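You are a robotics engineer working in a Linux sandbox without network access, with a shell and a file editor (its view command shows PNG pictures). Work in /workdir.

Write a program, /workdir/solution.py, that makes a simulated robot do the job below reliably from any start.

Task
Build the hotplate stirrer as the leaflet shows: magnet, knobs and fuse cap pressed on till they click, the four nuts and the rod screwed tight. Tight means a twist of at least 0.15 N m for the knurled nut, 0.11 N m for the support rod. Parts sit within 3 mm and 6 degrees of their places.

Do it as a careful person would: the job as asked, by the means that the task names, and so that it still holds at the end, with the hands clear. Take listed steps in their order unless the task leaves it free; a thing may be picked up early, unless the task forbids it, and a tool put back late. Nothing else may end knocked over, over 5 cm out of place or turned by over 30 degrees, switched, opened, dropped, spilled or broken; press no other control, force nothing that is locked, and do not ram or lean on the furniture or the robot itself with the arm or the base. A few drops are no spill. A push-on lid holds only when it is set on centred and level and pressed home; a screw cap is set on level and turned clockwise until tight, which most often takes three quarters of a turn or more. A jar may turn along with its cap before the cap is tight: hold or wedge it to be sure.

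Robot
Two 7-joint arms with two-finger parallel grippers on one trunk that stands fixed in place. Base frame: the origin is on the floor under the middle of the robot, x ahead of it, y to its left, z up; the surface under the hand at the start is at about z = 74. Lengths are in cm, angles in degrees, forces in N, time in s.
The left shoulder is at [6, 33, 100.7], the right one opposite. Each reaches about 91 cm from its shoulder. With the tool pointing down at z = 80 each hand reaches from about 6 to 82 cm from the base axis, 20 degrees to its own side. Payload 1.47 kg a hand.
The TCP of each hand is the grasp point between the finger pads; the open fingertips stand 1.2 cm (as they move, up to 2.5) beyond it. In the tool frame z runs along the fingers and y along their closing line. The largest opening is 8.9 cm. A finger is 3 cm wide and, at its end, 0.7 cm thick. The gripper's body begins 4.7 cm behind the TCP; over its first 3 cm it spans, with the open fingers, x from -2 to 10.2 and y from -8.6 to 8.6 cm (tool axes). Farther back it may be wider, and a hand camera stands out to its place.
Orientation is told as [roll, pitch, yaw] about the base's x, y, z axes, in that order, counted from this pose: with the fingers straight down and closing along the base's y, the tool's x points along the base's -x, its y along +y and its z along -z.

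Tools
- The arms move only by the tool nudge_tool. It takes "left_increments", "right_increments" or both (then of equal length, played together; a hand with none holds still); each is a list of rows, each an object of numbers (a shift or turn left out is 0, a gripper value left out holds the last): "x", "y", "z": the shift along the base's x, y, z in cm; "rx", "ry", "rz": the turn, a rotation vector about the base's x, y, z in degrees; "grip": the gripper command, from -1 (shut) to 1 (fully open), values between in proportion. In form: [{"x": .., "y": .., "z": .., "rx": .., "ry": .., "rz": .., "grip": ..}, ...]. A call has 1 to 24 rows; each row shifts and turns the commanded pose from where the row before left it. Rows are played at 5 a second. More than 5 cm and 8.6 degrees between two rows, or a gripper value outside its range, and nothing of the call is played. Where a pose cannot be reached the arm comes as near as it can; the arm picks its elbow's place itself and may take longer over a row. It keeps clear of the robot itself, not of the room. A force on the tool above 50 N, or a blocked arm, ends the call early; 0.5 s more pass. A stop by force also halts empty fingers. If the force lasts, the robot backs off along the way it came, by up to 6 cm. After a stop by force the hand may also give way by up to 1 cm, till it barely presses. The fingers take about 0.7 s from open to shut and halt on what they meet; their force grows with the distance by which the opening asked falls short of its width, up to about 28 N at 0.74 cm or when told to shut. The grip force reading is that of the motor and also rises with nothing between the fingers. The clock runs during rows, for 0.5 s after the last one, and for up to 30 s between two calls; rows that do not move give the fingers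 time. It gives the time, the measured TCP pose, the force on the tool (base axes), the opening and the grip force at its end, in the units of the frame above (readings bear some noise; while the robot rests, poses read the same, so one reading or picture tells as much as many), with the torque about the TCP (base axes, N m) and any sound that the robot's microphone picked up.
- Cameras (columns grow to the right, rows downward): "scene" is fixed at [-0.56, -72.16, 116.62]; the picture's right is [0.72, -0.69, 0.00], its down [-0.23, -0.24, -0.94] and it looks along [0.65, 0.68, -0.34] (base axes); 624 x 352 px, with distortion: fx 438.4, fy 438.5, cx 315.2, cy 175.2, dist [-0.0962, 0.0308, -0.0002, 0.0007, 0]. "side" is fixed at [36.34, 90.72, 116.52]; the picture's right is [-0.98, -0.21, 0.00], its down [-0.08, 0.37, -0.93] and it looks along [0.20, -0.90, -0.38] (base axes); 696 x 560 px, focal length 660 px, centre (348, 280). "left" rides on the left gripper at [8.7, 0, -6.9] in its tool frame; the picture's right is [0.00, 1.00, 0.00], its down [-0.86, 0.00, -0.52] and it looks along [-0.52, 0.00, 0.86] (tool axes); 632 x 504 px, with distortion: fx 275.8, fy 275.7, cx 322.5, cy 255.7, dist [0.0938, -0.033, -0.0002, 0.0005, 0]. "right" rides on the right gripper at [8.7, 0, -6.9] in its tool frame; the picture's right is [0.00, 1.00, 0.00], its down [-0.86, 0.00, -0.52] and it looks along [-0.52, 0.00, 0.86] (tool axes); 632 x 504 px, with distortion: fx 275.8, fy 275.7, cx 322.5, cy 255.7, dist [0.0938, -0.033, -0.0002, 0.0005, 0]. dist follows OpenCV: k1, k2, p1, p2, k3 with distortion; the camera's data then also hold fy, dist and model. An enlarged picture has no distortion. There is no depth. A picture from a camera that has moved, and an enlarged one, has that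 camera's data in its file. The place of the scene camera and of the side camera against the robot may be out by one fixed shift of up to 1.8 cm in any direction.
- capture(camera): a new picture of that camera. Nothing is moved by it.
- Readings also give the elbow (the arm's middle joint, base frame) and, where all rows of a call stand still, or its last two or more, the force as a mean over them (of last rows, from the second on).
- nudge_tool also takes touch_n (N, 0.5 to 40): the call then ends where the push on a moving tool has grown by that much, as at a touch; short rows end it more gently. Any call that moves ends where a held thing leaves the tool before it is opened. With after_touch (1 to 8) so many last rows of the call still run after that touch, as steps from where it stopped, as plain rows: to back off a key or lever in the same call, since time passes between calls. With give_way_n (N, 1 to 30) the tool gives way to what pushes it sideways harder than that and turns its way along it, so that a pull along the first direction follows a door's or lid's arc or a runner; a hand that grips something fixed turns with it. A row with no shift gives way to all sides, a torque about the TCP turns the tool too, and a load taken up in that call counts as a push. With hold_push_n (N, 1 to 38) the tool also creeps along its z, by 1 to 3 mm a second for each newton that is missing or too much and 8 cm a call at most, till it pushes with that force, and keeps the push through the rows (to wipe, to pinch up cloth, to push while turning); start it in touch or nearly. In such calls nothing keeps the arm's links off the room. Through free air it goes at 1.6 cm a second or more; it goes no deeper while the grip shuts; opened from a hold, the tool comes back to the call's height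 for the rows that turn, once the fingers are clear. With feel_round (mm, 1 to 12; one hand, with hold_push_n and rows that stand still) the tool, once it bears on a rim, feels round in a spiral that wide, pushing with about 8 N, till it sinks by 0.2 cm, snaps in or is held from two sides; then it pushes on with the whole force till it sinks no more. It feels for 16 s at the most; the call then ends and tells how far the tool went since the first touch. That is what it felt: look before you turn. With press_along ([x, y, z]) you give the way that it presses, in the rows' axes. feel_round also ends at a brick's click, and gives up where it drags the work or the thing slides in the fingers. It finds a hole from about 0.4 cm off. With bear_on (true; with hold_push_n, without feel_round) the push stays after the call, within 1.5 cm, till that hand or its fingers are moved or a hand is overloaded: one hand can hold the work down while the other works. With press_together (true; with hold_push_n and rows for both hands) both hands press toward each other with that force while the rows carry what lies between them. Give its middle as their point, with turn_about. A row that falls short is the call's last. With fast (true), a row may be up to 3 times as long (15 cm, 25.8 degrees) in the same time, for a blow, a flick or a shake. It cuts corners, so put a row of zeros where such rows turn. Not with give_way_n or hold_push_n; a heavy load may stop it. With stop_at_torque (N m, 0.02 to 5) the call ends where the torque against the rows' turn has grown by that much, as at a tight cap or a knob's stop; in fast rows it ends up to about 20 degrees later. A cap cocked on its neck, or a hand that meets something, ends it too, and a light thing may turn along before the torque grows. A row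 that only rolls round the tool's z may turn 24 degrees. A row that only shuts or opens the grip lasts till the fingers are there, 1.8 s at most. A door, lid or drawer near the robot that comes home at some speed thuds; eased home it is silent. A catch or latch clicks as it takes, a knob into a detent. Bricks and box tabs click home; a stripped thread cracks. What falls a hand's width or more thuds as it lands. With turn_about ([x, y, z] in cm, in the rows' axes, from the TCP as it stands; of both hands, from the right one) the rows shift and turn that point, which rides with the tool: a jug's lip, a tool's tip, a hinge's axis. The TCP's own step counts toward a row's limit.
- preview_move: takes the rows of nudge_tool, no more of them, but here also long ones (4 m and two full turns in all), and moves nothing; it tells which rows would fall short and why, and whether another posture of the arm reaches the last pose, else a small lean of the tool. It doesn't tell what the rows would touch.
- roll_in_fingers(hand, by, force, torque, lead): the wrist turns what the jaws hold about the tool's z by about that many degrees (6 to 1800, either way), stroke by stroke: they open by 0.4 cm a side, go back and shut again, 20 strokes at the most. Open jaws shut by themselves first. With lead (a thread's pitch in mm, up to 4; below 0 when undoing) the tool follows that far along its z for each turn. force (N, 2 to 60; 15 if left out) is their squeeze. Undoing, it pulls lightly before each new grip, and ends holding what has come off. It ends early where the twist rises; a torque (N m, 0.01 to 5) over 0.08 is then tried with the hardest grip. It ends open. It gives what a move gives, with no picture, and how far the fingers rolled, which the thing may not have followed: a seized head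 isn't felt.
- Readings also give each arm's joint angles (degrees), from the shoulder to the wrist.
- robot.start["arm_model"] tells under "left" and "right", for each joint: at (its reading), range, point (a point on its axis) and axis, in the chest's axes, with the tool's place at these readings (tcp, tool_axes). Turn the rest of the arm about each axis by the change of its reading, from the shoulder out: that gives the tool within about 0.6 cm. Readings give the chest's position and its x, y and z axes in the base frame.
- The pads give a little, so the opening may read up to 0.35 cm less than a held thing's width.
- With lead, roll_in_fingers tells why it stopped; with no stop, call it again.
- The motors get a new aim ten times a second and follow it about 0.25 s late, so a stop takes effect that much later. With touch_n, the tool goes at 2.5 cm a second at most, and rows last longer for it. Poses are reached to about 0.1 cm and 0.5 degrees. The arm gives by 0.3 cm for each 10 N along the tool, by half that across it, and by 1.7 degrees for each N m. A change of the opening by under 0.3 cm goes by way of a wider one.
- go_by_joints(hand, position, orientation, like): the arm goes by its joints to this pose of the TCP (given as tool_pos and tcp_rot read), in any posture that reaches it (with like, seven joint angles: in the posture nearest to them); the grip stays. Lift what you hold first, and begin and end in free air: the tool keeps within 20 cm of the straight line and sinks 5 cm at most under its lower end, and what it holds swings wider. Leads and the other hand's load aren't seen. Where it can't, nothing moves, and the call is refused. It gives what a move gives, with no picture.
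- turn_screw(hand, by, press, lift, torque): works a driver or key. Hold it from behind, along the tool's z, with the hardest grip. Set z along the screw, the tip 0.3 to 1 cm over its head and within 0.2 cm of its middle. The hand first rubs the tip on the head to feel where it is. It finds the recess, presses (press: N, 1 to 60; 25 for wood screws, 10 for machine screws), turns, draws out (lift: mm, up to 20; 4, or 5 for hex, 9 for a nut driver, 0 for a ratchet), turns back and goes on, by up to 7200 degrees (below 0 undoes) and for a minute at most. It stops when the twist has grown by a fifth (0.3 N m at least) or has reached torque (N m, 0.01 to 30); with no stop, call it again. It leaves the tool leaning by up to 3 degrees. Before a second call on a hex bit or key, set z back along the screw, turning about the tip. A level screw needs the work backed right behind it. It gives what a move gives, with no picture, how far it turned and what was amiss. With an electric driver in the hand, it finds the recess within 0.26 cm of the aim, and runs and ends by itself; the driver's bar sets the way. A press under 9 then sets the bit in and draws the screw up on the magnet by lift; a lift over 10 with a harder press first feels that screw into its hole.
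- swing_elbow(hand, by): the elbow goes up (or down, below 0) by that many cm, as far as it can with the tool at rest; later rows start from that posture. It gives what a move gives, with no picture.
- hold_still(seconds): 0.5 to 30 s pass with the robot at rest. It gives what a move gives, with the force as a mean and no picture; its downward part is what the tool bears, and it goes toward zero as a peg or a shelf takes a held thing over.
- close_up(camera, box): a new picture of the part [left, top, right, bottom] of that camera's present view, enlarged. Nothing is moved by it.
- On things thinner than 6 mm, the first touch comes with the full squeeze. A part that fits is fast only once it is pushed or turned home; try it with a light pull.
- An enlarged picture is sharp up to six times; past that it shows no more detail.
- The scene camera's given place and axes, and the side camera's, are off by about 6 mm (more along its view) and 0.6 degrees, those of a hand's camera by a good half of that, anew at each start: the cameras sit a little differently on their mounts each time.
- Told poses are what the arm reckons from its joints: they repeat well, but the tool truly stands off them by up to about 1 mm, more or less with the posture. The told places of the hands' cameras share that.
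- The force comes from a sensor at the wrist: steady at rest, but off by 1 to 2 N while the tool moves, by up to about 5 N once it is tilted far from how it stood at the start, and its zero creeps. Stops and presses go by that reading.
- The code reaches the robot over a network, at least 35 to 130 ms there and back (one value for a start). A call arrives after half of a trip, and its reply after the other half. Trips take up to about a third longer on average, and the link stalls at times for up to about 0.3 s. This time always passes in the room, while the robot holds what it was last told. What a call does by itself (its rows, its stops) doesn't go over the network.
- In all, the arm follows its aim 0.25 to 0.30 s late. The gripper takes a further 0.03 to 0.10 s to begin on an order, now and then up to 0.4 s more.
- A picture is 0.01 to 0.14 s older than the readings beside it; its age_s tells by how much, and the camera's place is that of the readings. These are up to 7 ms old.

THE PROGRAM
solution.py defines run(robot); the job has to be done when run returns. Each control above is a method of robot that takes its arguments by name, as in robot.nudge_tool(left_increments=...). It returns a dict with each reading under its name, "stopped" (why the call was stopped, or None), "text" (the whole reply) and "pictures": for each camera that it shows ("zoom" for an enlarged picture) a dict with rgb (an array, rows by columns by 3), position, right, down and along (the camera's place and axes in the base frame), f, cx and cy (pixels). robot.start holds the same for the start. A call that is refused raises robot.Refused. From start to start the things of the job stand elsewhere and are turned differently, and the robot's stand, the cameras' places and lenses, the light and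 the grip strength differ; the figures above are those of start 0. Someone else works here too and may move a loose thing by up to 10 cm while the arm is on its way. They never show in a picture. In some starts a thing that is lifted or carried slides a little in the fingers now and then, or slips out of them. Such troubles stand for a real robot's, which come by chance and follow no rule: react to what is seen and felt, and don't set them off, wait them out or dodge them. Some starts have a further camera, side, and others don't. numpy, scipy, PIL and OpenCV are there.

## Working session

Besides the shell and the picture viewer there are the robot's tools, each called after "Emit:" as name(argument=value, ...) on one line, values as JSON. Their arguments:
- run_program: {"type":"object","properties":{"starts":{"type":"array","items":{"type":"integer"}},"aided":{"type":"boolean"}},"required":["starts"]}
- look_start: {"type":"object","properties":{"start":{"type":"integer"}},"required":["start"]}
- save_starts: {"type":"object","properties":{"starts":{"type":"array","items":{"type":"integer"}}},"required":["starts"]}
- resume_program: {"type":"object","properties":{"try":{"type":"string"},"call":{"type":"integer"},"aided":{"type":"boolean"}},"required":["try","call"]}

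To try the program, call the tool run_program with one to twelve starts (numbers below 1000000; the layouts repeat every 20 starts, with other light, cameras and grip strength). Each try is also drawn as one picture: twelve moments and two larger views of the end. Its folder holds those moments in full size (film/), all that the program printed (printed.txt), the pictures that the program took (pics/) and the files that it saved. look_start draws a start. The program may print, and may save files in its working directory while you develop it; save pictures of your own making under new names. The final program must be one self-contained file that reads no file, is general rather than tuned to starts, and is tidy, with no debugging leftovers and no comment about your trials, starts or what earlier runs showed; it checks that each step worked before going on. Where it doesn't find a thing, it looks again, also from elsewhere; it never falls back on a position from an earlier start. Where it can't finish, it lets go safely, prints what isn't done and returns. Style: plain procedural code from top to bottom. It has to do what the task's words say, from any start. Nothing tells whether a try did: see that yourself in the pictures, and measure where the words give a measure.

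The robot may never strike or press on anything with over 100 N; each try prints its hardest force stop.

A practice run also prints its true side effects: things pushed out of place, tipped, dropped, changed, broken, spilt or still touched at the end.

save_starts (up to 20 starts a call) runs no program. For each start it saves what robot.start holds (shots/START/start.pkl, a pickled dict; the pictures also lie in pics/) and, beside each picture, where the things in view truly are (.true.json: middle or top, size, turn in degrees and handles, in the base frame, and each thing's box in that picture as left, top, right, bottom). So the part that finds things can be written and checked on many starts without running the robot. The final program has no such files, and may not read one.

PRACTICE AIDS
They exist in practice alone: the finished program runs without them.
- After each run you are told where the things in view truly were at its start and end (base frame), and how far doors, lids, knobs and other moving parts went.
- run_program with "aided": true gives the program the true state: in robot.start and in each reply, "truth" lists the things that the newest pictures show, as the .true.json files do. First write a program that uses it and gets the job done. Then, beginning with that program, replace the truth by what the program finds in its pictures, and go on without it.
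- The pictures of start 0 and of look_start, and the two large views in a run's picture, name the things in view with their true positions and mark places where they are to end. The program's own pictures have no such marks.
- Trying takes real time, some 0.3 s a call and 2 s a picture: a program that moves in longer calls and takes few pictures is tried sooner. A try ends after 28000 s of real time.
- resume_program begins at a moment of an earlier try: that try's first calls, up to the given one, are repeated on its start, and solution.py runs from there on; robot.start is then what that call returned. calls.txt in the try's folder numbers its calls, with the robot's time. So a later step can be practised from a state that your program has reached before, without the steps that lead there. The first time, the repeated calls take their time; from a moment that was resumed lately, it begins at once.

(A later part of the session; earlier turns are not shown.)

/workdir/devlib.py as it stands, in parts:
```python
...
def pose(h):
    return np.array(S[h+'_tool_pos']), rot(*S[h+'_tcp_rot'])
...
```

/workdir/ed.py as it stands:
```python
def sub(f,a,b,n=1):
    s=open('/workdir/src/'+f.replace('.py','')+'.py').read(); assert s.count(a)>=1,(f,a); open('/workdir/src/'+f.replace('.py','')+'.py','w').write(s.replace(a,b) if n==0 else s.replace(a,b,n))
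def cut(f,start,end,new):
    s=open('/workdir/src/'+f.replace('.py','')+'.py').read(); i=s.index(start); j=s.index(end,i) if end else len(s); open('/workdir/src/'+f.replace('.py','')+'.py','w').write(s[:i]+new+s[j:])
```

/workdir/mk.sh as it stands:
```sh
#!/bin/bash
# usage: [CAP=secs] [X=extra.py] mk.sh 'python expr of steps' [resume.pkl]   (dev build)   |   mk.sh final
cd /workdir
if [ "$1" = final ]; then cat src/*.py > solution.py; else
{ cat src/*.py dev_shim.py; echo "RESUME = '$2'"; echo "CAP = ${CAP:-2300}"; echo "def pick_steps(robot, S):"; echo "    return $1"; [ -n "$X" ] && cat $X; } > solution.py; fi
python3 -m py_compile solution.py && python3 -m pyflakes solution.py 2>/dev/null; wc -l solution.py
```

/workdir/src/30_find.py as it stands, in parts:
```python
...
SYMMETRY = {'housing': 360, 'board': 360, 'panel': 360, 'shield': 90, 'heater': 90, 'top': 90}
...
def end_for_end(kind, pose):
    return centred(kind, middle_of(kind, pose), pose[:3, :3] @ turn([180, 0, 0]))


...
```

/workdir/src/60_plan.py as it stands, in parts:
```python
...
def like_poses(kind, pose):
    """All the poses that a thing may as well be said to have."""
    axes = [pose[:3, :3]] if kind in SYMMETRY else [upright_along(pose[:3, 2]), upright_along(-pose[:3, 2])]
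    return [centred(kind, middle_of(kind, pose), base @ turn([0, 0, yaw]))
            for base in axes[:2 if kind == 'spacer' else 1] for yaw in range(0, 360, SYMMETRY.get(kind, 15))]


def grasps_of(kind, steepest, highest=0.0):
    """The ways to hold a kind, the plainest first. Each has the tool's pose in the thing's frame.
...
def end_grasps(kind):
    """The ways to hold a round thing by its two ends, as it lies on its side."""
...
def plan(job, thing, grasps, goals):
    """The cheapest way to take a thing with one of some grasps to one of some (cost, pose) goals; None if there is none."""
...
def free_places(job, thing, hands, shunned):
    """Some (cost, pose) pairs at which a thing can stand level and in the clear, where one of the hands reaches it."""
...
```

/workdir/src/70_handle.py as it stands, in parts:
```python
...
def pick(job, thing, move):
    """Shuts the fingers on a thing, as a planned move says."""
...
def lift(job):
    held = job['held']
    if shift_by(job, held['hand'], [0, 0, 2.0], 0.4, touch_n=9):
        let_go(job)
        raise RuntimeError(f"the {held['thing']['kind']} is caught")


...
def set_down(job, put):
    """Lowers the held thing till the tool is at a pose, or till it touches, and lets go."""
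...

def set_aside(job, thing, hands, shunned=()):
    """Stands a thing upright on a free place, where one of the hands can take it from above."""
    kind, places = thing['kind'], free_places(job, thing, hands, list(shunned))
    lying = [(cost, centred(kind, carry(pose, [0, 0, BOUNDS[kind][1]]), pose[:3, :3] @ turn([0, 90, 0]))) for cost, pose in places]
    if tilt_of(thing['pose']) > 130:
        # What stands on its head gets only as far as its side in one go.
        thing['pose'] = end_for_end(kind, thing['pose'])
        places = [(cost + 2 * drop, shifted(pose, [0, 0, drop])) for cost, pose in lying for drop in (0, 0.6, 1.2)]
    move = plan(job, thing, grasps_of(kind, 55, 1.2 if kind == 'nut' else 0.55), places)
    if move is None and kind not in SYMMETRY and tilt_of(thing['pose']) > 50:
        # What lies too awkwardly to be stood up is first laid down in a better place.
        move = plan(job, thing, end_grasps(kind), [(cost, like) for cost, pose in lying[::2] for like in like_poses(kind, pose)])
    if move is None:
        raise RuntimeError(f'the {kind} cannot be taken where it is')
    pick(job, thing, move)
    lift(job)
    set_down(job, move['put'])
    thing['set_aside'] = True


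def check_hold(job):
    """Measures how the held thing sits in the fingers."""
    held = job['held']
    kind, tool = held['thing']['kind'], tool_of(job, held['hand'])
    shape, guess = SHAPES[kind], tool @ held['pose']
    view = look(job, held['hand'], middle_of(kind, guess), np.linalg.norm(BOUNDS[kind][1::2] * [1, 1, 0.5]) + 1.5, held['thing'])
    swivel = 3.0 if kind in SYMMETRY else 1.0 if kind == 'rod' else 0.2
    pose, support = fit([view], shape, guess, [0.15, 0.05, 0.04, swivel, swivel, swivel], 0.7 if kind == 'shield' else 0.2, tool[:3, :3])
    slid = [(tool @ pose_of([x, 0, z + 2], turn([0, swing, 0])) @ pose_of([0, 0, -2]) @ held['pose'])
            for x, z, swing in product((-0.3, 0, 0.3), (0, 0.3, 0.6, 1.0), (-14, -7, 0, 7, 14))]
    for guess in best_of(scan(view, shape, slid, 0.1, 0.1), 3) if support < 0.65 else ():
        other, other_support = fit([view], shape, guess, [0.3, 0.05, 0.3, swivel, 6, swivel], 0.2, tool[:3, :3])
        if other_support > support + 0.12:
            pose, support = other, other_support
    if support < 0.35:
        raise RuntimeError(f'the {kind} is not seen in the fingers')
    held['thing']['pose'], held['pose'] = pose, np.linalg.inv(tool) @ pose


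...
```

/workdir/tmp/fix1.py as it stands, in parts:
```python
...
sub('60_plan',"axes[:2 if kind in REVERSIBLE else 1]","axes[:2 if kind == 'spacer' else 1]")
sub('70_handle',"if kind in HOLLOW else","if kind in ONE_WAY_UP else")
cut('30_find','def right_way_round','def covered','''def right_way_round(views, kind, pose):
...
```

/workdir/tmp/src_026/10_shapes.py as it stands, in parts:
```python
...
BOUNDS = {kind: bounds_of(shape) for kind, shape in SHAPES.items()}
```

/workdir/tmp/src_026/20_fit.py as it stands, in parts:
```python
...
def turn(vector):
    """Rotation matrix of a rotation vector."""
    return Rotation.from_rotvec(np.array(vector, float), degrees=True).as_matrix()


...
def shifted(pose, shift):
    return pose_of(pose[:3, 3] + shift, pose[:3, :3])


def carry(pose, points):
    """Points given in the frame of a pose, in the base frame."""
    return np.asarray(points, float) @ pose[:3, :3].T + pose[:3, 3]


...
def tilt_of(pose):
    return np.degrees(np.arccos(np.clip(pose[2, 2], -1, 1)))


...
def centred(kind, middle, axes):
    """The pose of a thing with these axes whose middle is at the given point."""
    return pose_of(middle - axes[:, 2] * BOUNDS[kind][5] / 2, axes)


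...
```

Emit:
run_program(starts=[113,153,107,165,161,100])

```text
start 113: the program ran to its end; ended at 318 s after 143 calls; force stops 0; side effects: none; picture: runs/028_start113/film.png
truly, at the start (base frame, cm): hotplate housing middle [62.2, -2.3, 78.7], turned 94.0 degrees; stirrer motor middle [81.3, 2.8, 76.1], turned 174.0 degrees; circuit board middle [67.0, -38.5, 77.3], turned -90.0 degrees; control panel middle [76.6, -38.5, 76.1], turned -90.0 degrees; fuse middle [60.8, 21.0, 76.2], turned -86.0 degrees; heat shield middle [55.3, 33.7, 76.7], turned -86.0 degrees; ceramic spacer middle [54.3, -40.6, 75.6], turned 140.0 degrees; ceramic spacer middle [92.3, -35.4, 75.0], turned 93.0 degrees; ceramic spacer middle [60.6, -13.7, 75.0], turned -130.0 degrees; ceramic spacer middle [80.5, -21.9, 75.6], turned 44.0 degrees; heater plate middle [72.3, 34.9, 76.9], turned -86.0 degrees; white top plate middle [73.6, 18.0, 77.4], turned -86.0 degrees; ring magnet middle [60.4, -22.0, 75.1], turned 121.0 degrees; red knob middle [73.5, -19.0, 75.5], turned 38.0 degrees; blue knob middle [50.6, -35.6, 75.5], turned 169.0 degrees; fuse cap middle [63.9, 13.7, 75.6], turned -123.0 degrees
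truly, at the end (base frame, cm): hotplate housing middle [55.3, -3.2, 78.7], turned 93.0 degrees; stirrer motor middle [81.3, 2.8, 76.1], turned 174.0 degrees; circuit board middle [67.0, -38.5, 77.3], turned -90.0 degrees; control panel middle [76.6, -38.5, 76.1], turned -90.0 degrees; fuse middle [60.8, 21.0, 76.2], turned -86.0 degrees; heat shield middle [55.3, 33.7, 76.7], turned -86.0 degrees; ceramic spacer middle [54.3, -40.6, 75.6], turned 140.0 degrees; ceramic spacer middle [92.3, -35.4, 75.0], turned 93.0 degrees; ceramic spacer middle [60.6, -13.7, 75.0], turned -130.0 degrees; ceramic spacer middle [80.5, -21.9, 75.6], turned 44.0 degrees; heater plate middle [72.3, 34.9, 76.9], turned -86.0 degrees; white top plate middle [73.6, 18.0, 77.4], turned -86.0 degrees; ring magnet middle [60.4, -22.0, 75.1], turned 121.0 degrees; red knob middle [73.5, -19.0, 75.5], turned 38.0 degrees; blue knob middle [50.6, -35.6, 75.5], turned 169.0 degrees; fuse cap middle [63.9, 13.7, 75.6], turned -123.0 degrees
robot time 318, real 539, cpu 102, calls 139, MB 210

start 153: the program ran to its end; ended at 401 s after 165 calls; force stops 0; side effects: none; picture: runs/028_start153/film.png
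truly, at the start (base frame, cm): hotplate housing middle [62.2, -2.3, 78.7], turned 94.0 degrees; stirrer motor middle [81.3, 2.8, 76.1], turned 174.0 degrees; circuit board middle [67.0, -38.5, 77.3], turned -90.0 degrees; control panel middle [76.6, -38.5, 76.1], turned -90.0 degrees; fuse middle [60.8, 21.0, 76.2], turned -86.0 degrees; heat shield middle [55.3, 33.7, 76.7], turned -86.0 degrees; ceramic spacer middle [54.3, -40.6, 75.6], turned 140.0 degrees; ceramic spacer middle [92.3, -35.4, 75.0], turned 93.0 degrees; ceramic spacer middle [60.6, -13.7, 75.0], turned -130.0 degrees; ceramic spacer middle [80.5, -21.9, 75.6], turned 44.0 degrees; heater plate middle [72.3, 34.9, 76.9], turned -86.0 degrees; white top plate middle [73.6, 18.0, 77.4], turned -86.0 degrees; ring magnet middle [60.4, -22.0, 75.1], turned 121.0 degrees; red knob middle [73.5, -19.0, 75.5], turned 38.0 degrees; blue knob middle [50.6, -35.6, 75.5], turned 169.0 degrees; fuse cap middle [63.9, 13.7, 75.6], turned -123.0 degrees
truly, at the end (base frame, cm): hotplate housing middle [55.1, -2.4, 78.7], turned 94.0 degrees; stirrer motor middle [81.3, 2.8, 76.1], turned 174.0 degrees; circuit board middle [67.0, -38.5, 77.3], turned -90.0 degrees; control panel middle [76.6, -38.5, 76.1], turned -90.0 degrees; fuse middle [60.8, 21.0, 76.2], turned -86.0 degrees; heat shield middle [55.3, 33.7, 76.7], turned -86.0 degrees; ceramic spacer middle [54.3, -40.6, 75.6], turned 140.0 degrees; ceramic spacer middle [92.3, -35.4, 75.0], turned 93.0 degrees; ceramic spacer middle [60.6, -13.7, 75.0], turned -130.0 degrees; ceramic spacer middle [80.5, -21.9, 75.6], turned 44.0 degrees; heater plate middle [72.3, 34.9, 76.9], turned -86.0 degrees; white top plate middle [73.6, 18.0, 77.4],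 turned -86.0 degrees; ring magnet middle [60.4, -22.0, 75.1], turned 121.0 degrees; red knob middle [73.5, -19.0, 75.5], turned 38.0 degrees; blue knob middle [50.6, -35.6, 75.5], turned 169.0 degrees; fuse cap middle [63.9, 13.7, 75.6], turned -123.0 degrees
robot time 401, real 672, cpu 119, calls 161, MB 253

start 107: the program ran to its end; ended at 586 s after 262 calls; force stops 0; side effects: none; picture: runs/028_start107/film.png
truly, at the start (base frame, cm): hotplate housing middle [67.1, -7.4, 78.7], turned -89.0 degrees; stirrer motor middle [76.5, -24.5, 76.6], turned -90.0 degrees; circuit board middle [67.1, -51.0, 76.9], turned 93.0 degrees; control panel middle [83.4, -45.6, 75.2], turned 68.0 degrees; fuse middle [58.8, 15.8, 76.2], turned -88.0 degrees; heat shield middle [53.9, 28.7, 76.7], turned -88.0 degrees; ceramic spacer middle [51.7, -21.6, 75.6], turned 19.0 degrees; ceramic spacer middle [83.4, -32.2, 74.7], turned 94.0 degrees; ceramic spacer middle [78.3, -32.3, 75.6], turned 72.0 degrees; ceramic spacer middle [56.1, -18.6, 75.0], turned 140.0 degrees; heater plate middle [70.9, 29.2, 76.9], turned -88.0 degrees; white top plate middle [71.4, 12.2, 77.4], turned -88.0 degrees; ring magnet middle [71.8, -30.9, 75.1], turned -7.0 degrees; red knob middle [47.9, -43.9, 75.3], turned 91.0 degrees; blue knob middle [59.0, -50.2, 75.5], turned 131.0 degrees; fuse cap middle [50.3, -12.5, 75.0], turned -45.0 degrees
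truly, at the end (base frame, cm): hotplate housing middle [55.1, -10.7, 78.7], turned -89.0 degrees; stirrer motor middle [76.5, -24.5, 76.6], turned -90.0 degrees; circuit board middle [67.1, -51.0, 76.9], turned 93.0 degrees; control panel middle [83.4, -45.6, 75.2], turned 68.0 degrees; fuse middle [58.8, 15.8, 76.2], turned -88.0 degrees; heat shield middle [53.9, 28.7, 76.7], turned -88.0 degrees; ceramic spacer middle [51.7, -21.6, 75.6], turned 19.0 degrees; ceramic spacer middle [83.4, -32.2, 74.7], turned 94.0 degrees; ceramic spacer middle [78.3, -32.3, 75.6], turned 72.0 degrees; ceramic spacer middle [64.1, -29.5, 75.6], turned 126.0 degrees; heater plate middle [70.9, 29.2, 76.9], turned -88.0 degrees; white top plate middle [71.4, 12.2, 77.4], turned -88.0 degrees; ring magnet middle [71.8, -30.9, 75.1], turned -7.0 degrees; red knob middle [47.9, -43.9, 75.3], turned 91.0 degrees; blue knob middle [59.0, -50.2, 75.5], turned 131.0 degrees; fuse cap middle [56.4, -25.0, 75.6], turned -70.0 degrees
nut the fingers missed the nut
robot time 586, real 970, cpu 127, calls 259, MB 237

start 165: the program ran to its end; ended at 370 s after 187 calls; force stops 0; side effects: none; picture: runs/028_start165/film.png
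truly, at the start (base frame, cm): hotplate housing middle [57.4, 2.3, 78.7], turned -84.0 degrees; stirrer motor middle [55.9, -14.2, 76.6], turned 68.0 degrees; circuit board middle [53.0, -43.4, 76.4], turned -13.0 degrees; control panel middle [71.9, -32.5, 75.5], turned 79.0 degrees; fuse middle [52.6, 26.5, 76.2], turned -89.0 degrees; heat shield middle [47.8, 39.4, 76.7], turned -89.0 degrees; ceramic spacer middle [35.9, -8.1, 75.0], turned 152.0 degrees; ceramic spacer middle [40.3, -13.8, 75.6], turned -68.0 degrees; ceramic spacer middle [70.8, -16.3, 75.6], turned 60.0 degrees; ceramic spacer middle [57.5, -27.3, 75.6], turned 176.0 degrees; heater plate middle [64.8, 39.7, 76.9], turned -89.0 degrees; white top plate middle [65.2, 22.7, 77.4], turned -89.0 degrees; ring magnet middle [64.7, -21.1, 75.1], turned -13.0 degrees; red knob middle [36.1, -26.7, 74.9], turned 145.0 degrees; blue knob middle [44.2, -30.5, 75.5], turned -114.0 degrees; fuse cap middle [39.1, 24.4, 75.3], turned 76.0 degrees
truly, at the end (base frame, cm): hotplate housing middle [49.6, 3.1, 78.7], turned -83.0 degrees; stirrer motor middle [55.9, -14.2, 76.6], turned 68.0 degrees; circuit board middle [53.0, -43.4, 76.4], turned -13.0 degrees; control panel middle [71.9, -32.5, 75.5], turned 79.0 degrees; fuse middle [52.6, 26.5, 76.2], turned -89.0 degrees; heat shield middle [47.8, 39.4, 76.7], turned -89.0 degrees; ceramic spacer middle [35.9, -8.1, 75.0], turned 152.0 degrees; ceramic spacer middle [40.3, -13.8, 75.6], turned -68.0 degrees; ceramic spacer middle [70.8, -16.3, 75.6], turned 60.0 degrees; ceramic spacer middle [57.5, -27.3, 75.6], turned 176.0 degrees; heater plate middle [64.8, 39.7, 76.9], turned -89.0 degrees; white top plate middle [65.2, 22.7, 77.4], turned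 -89.0 degrees; ring magnet middle [64.7, -21.1, 75.1], turned -13.0 degrees; red knob middle [36.1, -26.7, 74.9], turned 145.0 degrees; blue knob middle [44.2, -30.5, 75.5], turned -114.0 degrees; fuse cap middle [39.1, 24.4, 75.3], turned 76.0 degrees
robot time 370, real 662, cpu 87, calls 187, MB 212

start 161: the program ran to its end; ended at 334 s after 151 calls; force stops 0; side effects: none; picture: runs/028_start161/film.png
truly, at the start (base frame, cm): hotplate housing middle [62.9, 8.1, 78.7], turned -94.0 degrees; stirrer motor middle [74.4, -7.1, 76.6], turned 146.0 degrees; circuit board middle [44.8, -13.5, 76.5], turned -1.0 degrees; control panel middle [70.4, -29.5, 76.1], turned -90.0 degrees; fuse middle [56.4, 31.0, 76.2], turned -89.0 degrees; heat shield middle [51.7, 44.0, 76.7], turned -89.0 degrees; ceramic spacer middle [53.9, -30.0, 75.6], turned -46.0 degrees; ceramic spacer middle [77.0, -18.6, 74.7], turned 91.0 degrees; ceramic spacer middle [55.3, -9.6, 75.6], turned 73.0 degrees; ceramic spacer middle [71.3, -14.8, 75.6], turned 130.0 degrees; heater plate middle [68.7, 44.2, 76.9], turned -89.0 degrees; white top plate middle [68.9, 27.2, 77.4], turned -89.0 degrees; ring magnet middle [88.3, -30.8, 74.5], turned 95.0 degrees; red knob middle [45.4, -22.1, 75.5], turned 91.0 degrees; blue knob middle [44.6, 4.8, 74.9], turned -22.0 degrees; fuse cap middle [41.9, 31.4, 75.0], turned 69.0 degrees
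truly, at the end (base frame, cm): hotplate housing middle [50.9, 4.6, 78.7], turned -93.0 degrees; stirrer motor middle [74.4, -7.1, 76.6], turned 146.0 degrees; circuit board middle [44.8, -13.5, 76.5], turned -1.0 degrees; control panel middle [70.4, -29.5, 76.1], turned -90.0 degrees; fuse middle [56.4, 31.0, 76.2], turned -89.0 degrees; heat shield middle [51.7, 44.0, 76.7], turned -89.0 degrees; ceramic spacer middle [53.9, -30.0, 75.6], turned -46.0 degrees; ceramic spacer middle [77.0, -18.6, 74.7], turned 91.0 degrees; ceramic spacer middle [55.3, -9.6, 75.6], turned 73.0 degrees; ceramic spacer middle [71.3, -14.8, 75.6], turned 130.0 degrees; heater plate middle [68.7, 44.2, 76.9], turned -89.0 degrees; white top plate middle [68.9, 27.2, 77.4], turned -89.0 degrees; ring magnet middle [88.3, -30.8, 74.5], turned 95.0 degrees; red knob middle [45.4, -22.1, 75.5], turned 91.0 degrees; blue knob middle [61.7, -9.5, 75.5], turned -30.0 degrees; fuse cap middle [41.9, 31.4, 75.0], turned 69.0 degrees
robot time 334, real 555, cpu 84, calls 151, MB 210

start 100: the program ran to its end; ended at 389 s after 201 calls; force stops 0; side effects: none; picture: runs/028_start100/film.png
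truly, at the start (base frame, cm): hotplate housing middle [56.0, 2.0, 78.7], turned -90.0 degrees; stirrer motor middle [70.4, -19.1, 76.6], turned -58.0 degrees; circuit board middle [58.4, -34.6, 77.3], turned -92.0 degrees; control panel middle [68.8, -33.1, 76.1], turned -86.0 degrees; fuse middle [50.0, 26.1, 76.2], turned -93.0 degrees; heat shield middle [46.2, 39.3, 76.7], turned -93.0 degrees; ceramic spacer middle [38.1, 8.0, 75.0], turned 150.0 degrees; ceramic spacer middle [51.7, -41.8, 75.6], turned 55.0 degrees; ceramic spacer middle [44.2, -24.6, 75.6], turned 11.0 degrees; ceramic spacer middle [43.4, -19.2, 75.6], turned 102.0 degrees; heater plate middle [63.2, 38.3, 76.9], turned -93.0 degrees; white top plate middle [62.2, 21.4, 77.4], turned -93.0 degrees; ring magnet middle [59.1, -19.9, 75.1], turned 150.0 degrees; red knob middle [36.9, -6.5, 74.9], turned 82.0 degrees; blue knob middle [40.2, -29.3, 75.5], turned 4.0 degrees; fuse cap middle [49.8, 29.8, 75.6], turned 34.0 degrees
truly, at the end (base frame, cm): hotplate housing middle [47.9, 1.4, 78.7], turned -89.0 degrees; stirrer motor middle [70.4, -19.1, 76.6], turned -58.0 degrees; circuit board middle [58.4, -34.6, 77.3], turned -92.0 degrees; control panel middle [68.8, -33.1, 76.1], turned -86.0 degrees; fuse middle [50.0, 26.1, 76.2], turned -93.0 degrees; heat shield middle [46.2, 39.3, 76.7], turned -93.0 degrees; ceramic spacer middle [36.1, 12.0, 75.0], turned 159.0 degrees; ceramic spacer middle [51.7, -41.8, 75.6], turned 55.0 degrees; ceramic spacer middle [44.2, -24.6, 75.6], turned 11.0 degrees; ceramic spacer middle [43.4, -19.2, 75.6], turned 102.0 degrees; heater plate middle [63.2, 38.3, 76.9], turned -93.0 degrees; white top plate middle [62.2, 21.4, 77.4], turned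 -93.0 degrees; ring magnet middle [59.1, -19.9, 75.1], turned 150.0 degrees; red knob middle [47.6, -30.1, 75.5], turned 60.0 degrees; blue knob middle [40.2, -29.3, 75.5], turned 4.0 degrees; fuse cap middle [49.8, 29.8, 75.6], turned 34.0 degrees
robot time 389, real 696, cpu 93, calls 201, MB 213
```

```bash
cd /workdir; for d in runs/028_*; do echo $d; grep -E "LYING|NUT|inspect #[0-9]+ (nut|board|panel)|plan .* lean|TROUBLE" $d/trace.txt | cut -c1-130 | head -16; done
```

```text
runs/028_start100
[20 59 141] inspect #1 nut [ 37.25 -14.45  74.45] yaw -0.2 tilt 0.0 support 0.96 moved [ 0.19 -0.14 -0.45] 
[20 59 146] plan right cost 6.8 lean 35 drop 0.00 take [ 36.51 -14.04  77.13] w90 put [ 47.5  -17.63  77.72] w76 cpu 4.1
[39 102 204] inspect #2 nut [ 47.43 -15.38  75.57] yaw 169.2 tilt 91.2 support 0.97 moved [-0.15 -0.38 -1.28] 
[39 102 204] LYING [ 47.43 -15.38  75.57] yaw 169.2 tilt 91.2 [ 0.   -1.   -0.02]
[39 102 205] plan right cost 0.3 lean 90 drop 0.10 take [ 46.86 -15.42  77.67] w27 put [ 48.   -15.5   77.96] w53 cpu 0.1
[55 127 250] inspect #3 nut [ 47.73 -15.28  75.61] yaw 57.1 tilt 88.8 support 0.96 moved [-0.31  0.16 -0.04] 
[55 127 250] NUT [ 47.73 -15.28  75.61] yaw 57.1 tilt 88.8 [0.5  0.87 0.02]
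[55 127 251] plan right cost 0.2 lean 90 drop 0.10 take [ 47.7  -15.32  77.79] w52 put [ 48.   -15.5   77.96] w53 cpu 0.1
[76 156 302] inspect #4 nut [ 47.94 -15.45  75.63] yaw 140.5 tilt 91.2 support 0.96 moved [-0.08  0.03 -0.05] 
[76 156 302] NUT [ 47.94 -15.45  75.63] yaw 140.5 tilt 88.8 [0.5  0.87 0.02]
[76 156 304] plan right cost 0.2 lean 90 drop 0.10 take [ 47.92 -15.49  77.8 ] w52 put [ 48.   -15.5   77.96] w53 cpu 0.1
[91 181 345] inspect #5 nut [ 47.93 -15.38  75.62] yaw 140.1 tilt 88.8 support 0.95 moved [-0.08  0.07 -0.1 ] 
[91 181 345] NUT [ 47.93 -15.38  75.62] yaw 140.1 tilt 88.8 [0.5  0.87 0.02]
[91 181 346] plan right cost 0.2 lean 90 drop 0.10 take [ 47.9  -15.42  77.79] w52 put [ 48.   -15.5   77.96] w53 cpu 0.1
[106 206 389] inspect #6 nut [ 47.96 -15.52  75.61] yaw 57.1 tilt 88.9 support 0.97 moved [-0.07  0.01 -0.08] 
[106 206 389] NUT [ 47.96 -15.52  75.61] yaw 57.1 tilt 88.9 [0.5  0.87 0.02]
runs/028_start107
[22 65 153] inspect #1 nut [ 49.96 -31.3   74.89] yaw 0.2 tilt 0.0 support 0.91 moved [ 0.17  0.12 -0.01] 
[22 65 165] plan right cost 6.6 lean 35 drop 0.00 take [ 49.41 -30.64  77.73] w78 put [ 53.69 -32.78  77.72] w83 cpu 11.3
[43 118 230] inspect #2 nut [ 54.88 -30.62  75.68] yaw -26.3 tilt 88.8 support 0.97 moved [-0.17 -0.14 -1.1 ] 
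[43 118 230] LYING [ 54.88 -30.62  75.68] yaw -26.3 tilt 91.2 [-0.59 -0.81 -0.02]
[43 118 232] plan right cost 6.4 lean 35 drop 1.03 take [ 55.75 -29.42  77.49] w315 put [ 53.46 -31.39  77.65] w313 cpu 1.4
[65 160 293] inspect #3 nut [ 55.06 -30.63  75.03] yaw 0.0 tilt 0.0 support 0.83 moved [ 0.09 -0.08 -1.03] 
[65 160 293] NUT [ 55.05 -30.63  75.1 ] yaw 0.0 tilt 180.0 [-0.  0. -1.]
[65 160 312] plan right cost 6.5 lean 35 drop 0.00 take [ 54.89 -31.46  77.73] w265 put [ 52.72 -29.19  77.72] w263 cpu 11.2
[86 214 390] inspect #4 nut [ 54.84 -30.42  75.63] yaw -33.2 tilt 87.4 support 0.95 moved [-0.14  0.09 -1.11] 
[86 214 391] NUT [ 54.84 -30.42  75.63] yaw -33.2 tilt 92.6 [-0.86  0.5  -0.05]
[86 214 392] plan right cost 6.1 lean 35 drop 0.98 take [ 53.41 -29.58  77.63] w267 put [ 55.5  -32.57  77.65] w255 cpu 1.2
[102 246 447] inspect #5 nut [ 55.57 -30.53  75.03] yaw 0.2 tilt 0.0 support 0.84 moved [ 0.06 -0.03 -0.95] 
[102 246 447] NUT [ 55.58 -30.54  75.1 ] yaw 0.2 tilt 180.0 [-0.  0. -1.]
[102 246 460] plan right cost 6.6 lean 35 drop 0.00 take [ 56.34 -30.9   77.73] w205 put [ 52.87 -30.5   77.72] w197 cpu 12.4
[186 435 730] inspect #6 board [ 67.24 -51.03  76.87] yaw -177.3 tilt 8.4 support 0.81 moved [-0.04  0.06  0.06] 
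[190 443 743] inspect #7 panel [ 83.51 -45.62  75.1 ] yaw 158.3 tilt 4.0 support 0.96 moved [ 0.07 -0.03  0.2 ] 
runs/028_start113
[22 63 125] inspect #1 nut [ 48.61 -22.07  74.94] yaw -60.3 tilt 0.0 support 0.91 moved [ 0.14 -0.01  0.04] 
[22 63 133] plan right cost 4.3 lean 35 drop 0.55 take [ 47.12 -21.98  77.1 ] w33 put [ 54.23 -27.5   77.69] w35 cpu 7.3
[43 104 186] inspect #2 nut [ 52.42 -26.75  75.51] yaw 146.3 tilt 88.5 support 0.92 moved [-0.05 -0.24 -0.58] 
[43 104 186] LYING [ 52.42 -26.75  75.51] yaw 146.3 tilt 91.5 [ 0.85 -0.52 -0.03]
[43 104 187] plan right cost 6.3 lean 35 drop 0.98 take [ 51.13 -25.96  77.62] w266 put [ 51.97 -28.79  77.65] w283 cpu 0.7
[64 145 255] inspect #3 nut [ 53.14 -27.07  75.02] yaw -62.1 tilt 0.0 support 0.77 moved [ 0.14 -0.01 -1.04] 
[64 145 255] NUT [ 53.1  -27.09  75.1 ] yaw -62.1 tilt 180.0 [-0.  0. -1.]
[64 145 274] plan right cost 6.6 lean 35 drop 0.00 take [ 53.56 -27.79  77.73] w234 put [ 50.37 -27.    77.72] w222 cpu 13.2
[88 204 350] inspect #4 nut [ 54.84 -26.48  75.03] yaw -1.4 tilt 0.0 support 0.83 moved [ 1.8   0.58 -1.78] 
[88 204 350] NUT [ 54.84 -26.49  75.1 ] yaw -1.4 tilt 180.0 [-0.  0. -1.]
[88 204 364] plan right cost 6.7 lean 35 drop 0.00 take [ 55.59 -26.12  77.73] w163 put [ 52.37 -27.    77.72] w218 cpu 13.4
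[107 250 428] inspect #5 nut [ 53.02 -26.65  75.02] yaw -0.2 tilt 6.7 support 0.97 moved [-2.01  0.31 -1.75] 
[107 250 428] NUT [ 53.02 -26.65  75.02] yaw -0.2 tilt 6.7 [-0.12 -0.02  0.99]
[111 258 441] inspect #6 board [ 67.03 -38.34  77.25] yaw 0.2 tilt 0.0 support 0.73 moved [0.11 0.19 0.02] 
[115 266 454] inspect #7 panel [ 76.63 -38.4   75.94] yaw 0.1 tilt 0.0 support 0.83 moved [ 0.17  0.08 -0.  ] 
[119 276 472] plan right cost 0.2 lean 0 drop 0.00 take [67.32 -1.9  79.81] w113 put [60.32 -2.4  79.81] w116 cpu 0.1
runs/028_start153
[20 60 126] inspect #1 nut [ 48.6  -22.15  75.24] yaw -0.2 tilt 0.0 support 0.94 moved [0.09 0.02 0.34] 
[20 60 133] plan right cost 4.3 lean 35 drop 0.55 take [ 47.2  -22.04  77.1 ] w37 put [ 54.   -28.23  77.69] w55 cpu 6.9
[35 98 181] inspect #2 nut [ 52.99 -26.8   75.55] yaw -92.5 tilt 90.0 support 0.92 moved [-0.03 -0.32 -0.53] 
[35 98 181] LYING [ 52.99 -26.8   75.55] yaw -92.5 tilt 90.0 [ 0.48 -0.87  0.  ]
[35 98 182] plan right cost 6.4 lean 35 drop 0.98 take [ 52.23 -25.43  77.62] w283 put [ 51.97 -28.79  77.65] w283 cpu 1.7
[56 142 259] inspect #3 nut [ 52.85 -27.1   75.27] yaw 0.0 tilt 0.0 support 0.86 moved [-0.19 -0.13 -0.75] 
[56 142 259] NUT [ 52.88 -27.06  75.1 ] yaw 0.0 tilt 180.0 [-0.  0. -1.]
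[56 142 275] plan right cost 6.6 lean 35 drop 0.00 take [ 53.35 -27.76  77.73] w233 put [ 50.37 -27.    77.72] w222 cpu 12.4
[76 197 347] inspect #4 nut [ 52.69 -27.01  75.8 ] yaw -1.1 tilt 92.1 support 0.97 moved [-0.36 -0.01 -0.99] 
[76 197 348] NUT [ 52.69 -27.01  75.8 ] yaw -1.1 tilt 92.1 [-1.    0.04 -0.04]
[76 197 348] plan right cost 5.2 lean 35 drop 1.03 take [ 51.11 -26.95  77.53] w238 put [ 53.89 -28.54  77.65] w236 cpu 0.4
[96 233 407] inspect #5 nut [ 52.8  -26.92  75.25] yaw 0.2 tilt 0.0 support 0.91 moved [-0.19  0.06 -0.8 ] 
[96 233 407] NUT [ 52.76 -26.89  75.1 ] yaw 0.2 tilt 180.0 [-0.  0. -1.]
[96 233 421] plan right cost 6.7 lean 35 drop 0.00 take [ 53.55 -26.61  77.73] w169 put [ 54.37 -34.    77.72] w174 cpu 13.2
[113 281 486] inspect #6 nut [ 55.42 -34.09  75.18] yaw 0.2 tilt 0.0 support 0.95 moved [-1.58 -0.06 -1.64] 
[113 281 486] NUT [ 55.39 -34.1   75.1 ] yaw 0.2 tilt 0.0 [ 0. -0.  1.]
runs/028_start161
[22 64 146] inspect #1 nut [45.72 11.5  74.68] yaw -0.8 tilt 0.0 support 0.95 moved [-0.09 -0.09 -0.22] 
[22 64 151] plan left cost 7.1 lean 35 drop 0.00 take [44.92 11.59 77.13] w35 put [43.31 17.78 77.12] w61 cpu 4.2
[46 119 220] inspect #2 nut [42.97 18.12 74.51] yaw -0.2 tilt 0.0 support 0.91 moved [ 0.89  2.59 -1.65] 
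[46 119 220] LYING [42.97 18.12 74.5 ] yaw -0.2 tilt 180.0 [ 0.  0. -1.]
[50 125 229] inspect #3 nut [42.99 18.16 74.39] yaw -0.2 tilt 0.0 support 0.85 moved [ 0.02  0.05 -0.11] 
[50 125 229] NUT [42.96 18.14 74.5 ] yaw -0.2 tilt 180.0 [ 0.  0. -1.]
[50 125 237] plan left cost 6.7 lean 35 drop 0.00 take [42.19 17.81 77.13] w72 put [42.   18.13 77.12] w73 cpu 5.3
[72 170 296] inspect #4 nut [41.89 14.84 74.46] yaw 0.1 tilt 0.0 support 0.86 moved [-0.14 -0.62 -1.78] 
[72 170 296] NUT [41.9  14.84 74.5 ] yaw 0.1 tilt 180.0 [ 0.  0. -1.]
[72 170 302] plan left cost 6.7 lean 35 drop 0.00 take [41.08 14.66 77.13] w66 put [43.31 17.78 77.12] w61 cpu 2.8
[95 216 369] inspect #5 nut [42.15 15.89 74.96] yaw 120.0 tilt 0.0 support 0.77 moved [ 0.15  0.36 -1.23] 
[95 216 369] NUT [42.24 15.96 74.5 ] yaw 120.0 tilt 0.0 [ 0. -0.  1.]
[99 224 382] inspect #6 board [ 44.8  -13.36  76.44] yaw 88.5 tilt 0.0 support 0.84 moved [0.06 0.04 0.12] 
[105 240 405] inspect #7 panel [ 70.41 -29.56  76.15] yaw -0.1 tilt 0.0 support 0.96 moved [-0.   -0.1  -0.11] 
[114 263 442] plan left cost 1.2 lean 0 drop 0.00 take [44.56  4.89 76.91] w44 put [61.5  -9.5  77.51] w37 cpu 0.4
[129 289 484] plan left cost 0.3 lean 0 drop 0.00 take [57.68  8.54 79.81] w111 put [45.68  4.54 79.81] w122 cpu 0.0
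runs/028_start165
[22 64 153] inspect #1 nut [37.2  -3.58 74.3 ] yaw 0.6 tilt 0.0 support 0.92 moved [ 0.24  0.12 -0.6 ] 
[22 64 157] plan right cost 7.1 lean 35 drop 0.00 take [36.34 -3.44 77.13] w79 put [ 46.   -17.63  77.72] w76 cpu 3.9
[40 107 214] inspect #2 nut [ 45.88 -15.17  75.62] yaw 159.7 tilt 91.0 support 0.96 moved [-0.14 -0.2  -1.15] 
[40 107 214] LYING [ 45.88 -15.17  75.62] yaw 159.7 tilt 91.0 [-0.21 -0.98 -0.02]
[40 107 215] plan right cost 0.1 lean 90 drop 0.10 take [ 45.87 -15.2   77.79] w36 put [ 46.   -15.5   77.96] w54 cpu 0.1
[56 132 255] inspect #3 nut [ 46.07 -15.49  75.59] yaw 57.1 tilt 90.8 support 0.97 moved [ 0.07  0.03 -0.05] 
[56 132 255] NUT [ 46.07 -15.49  75.59] yaw 57.1 tilt 89.2 [0.5  0.87 0.01]
[56 132 256] plan right cost 0.2 lean 90 drop 0.10 take [ 46.06 -15.52  77.77] w53 put [ 46.   -16.    77.96] w53 cpu 0.1
[74 159 305] inspect #4 nut [ 45.99 -15.95  75.52] yaw 57.1 tilt 89.2 support 0.96 moved [ 0.    0.09 -0.16] 
[74 159 305] NUT [ 45.99 -15.95  75.52] yaw 57.1 tilt 89.2 [0.5  0.86 0.01]
[74 159 307] plan right cost 0.2 lean 90 drop 0.10 take [ 45.98 -15.97  77.7 ] w53 put [ 46.   -16.5   77.96] w52 cpu 0.1
[92 187 353] inspect #5 nut [ 46.   -16.45  75.56] yaw -21.3 tilt 89.0 support 0.95 moved [-0.02  0.1  -0.13] 
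[92 187 353] NUT [ 46.   -16.45  75.56] yaw -21.3 tilt 89.0 [0.49 0.87 0.02]
[92 187 354] plan right cost 0.2 lean 90 drop 0.10 take [ 45.98 -16.48  77.74] w51 put [ 46.   -17.    77.96] w52 cpu 0.1
[105 210 397] inspect #6 nut [ 46.07 -16.95  75.56] yaw 57.1 tilt 89.1 support 0.97 moved [ 0.03  0.07 -0.09] 
[105 210 397] NUT [ 46.07 -16.95  75.56] yaw 57.1 tilt 89.1 [0.5  0.87 0.02]
```

```bash
cd /workdir && python3 - <<'E'
from ed import *
cut('70_handle','def set_aside','def check_hold','''def set_aside(job, thing, hands, shunned=()):
    """Stands a thing upright on a free place, where one of the hands can take it from above."""
    kind, places = thing['kind'], free_places(job, thing, hands, list(shunned))
    lying = [(cost, centred(kind, carry(pose, [0, 0, BOUNDS[kind][1]]), pose[:3, :3] @ turn([0, 90, 0]))) for cost, pose in places]
    on_head = tilt_of(thing['pose']) > 130
    if on_head:
        # What stands on its head gets only as far as its side in one go.
        thing['pose'] = end_for_end(kind, thing['pose'])
        places = [(cost + 2 * drop, shifted(pose, [0, 0, drop])) for cost, pose in lying for drop in (0, 0.6, 1.2)]
    move = plan(job, thing, grasps_of(kind, 55, 1.2 if kind == 'nut' else 0.55), places)
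    if move is None and kind not in SYMMETRY and tilt_of(thing['pose']) > 50:
        # What lies too awkwardly to be stood up is first laid down anew, with its top toward the robot.
        places = [(cost, pose) for cost, pose in lying if pose[0, 2] < -0.4 and pose[:3, 2] @ thing['pose'][:3, 2] < 0.8]
        move = plan(job, thing, end_grasps(kind), [(cost, like) for cost, pose in places for like in like_poses(kind, pose)])
    if move is None:
        raise RuntimeError(f'the {kind} cannot be taken where it is')
    pick(job, thing, move)
    lift(job)
    set_down(job, move['put'])
    thing['set_aside'] = True
    if on_head:
        thing['pose'] = end_for_end(kind, thing['pose'])


''')
E
CAP=2600 ./mk.sh 'S'; cp -r src tmp/src_029
```

```text
2058 solution.py
```

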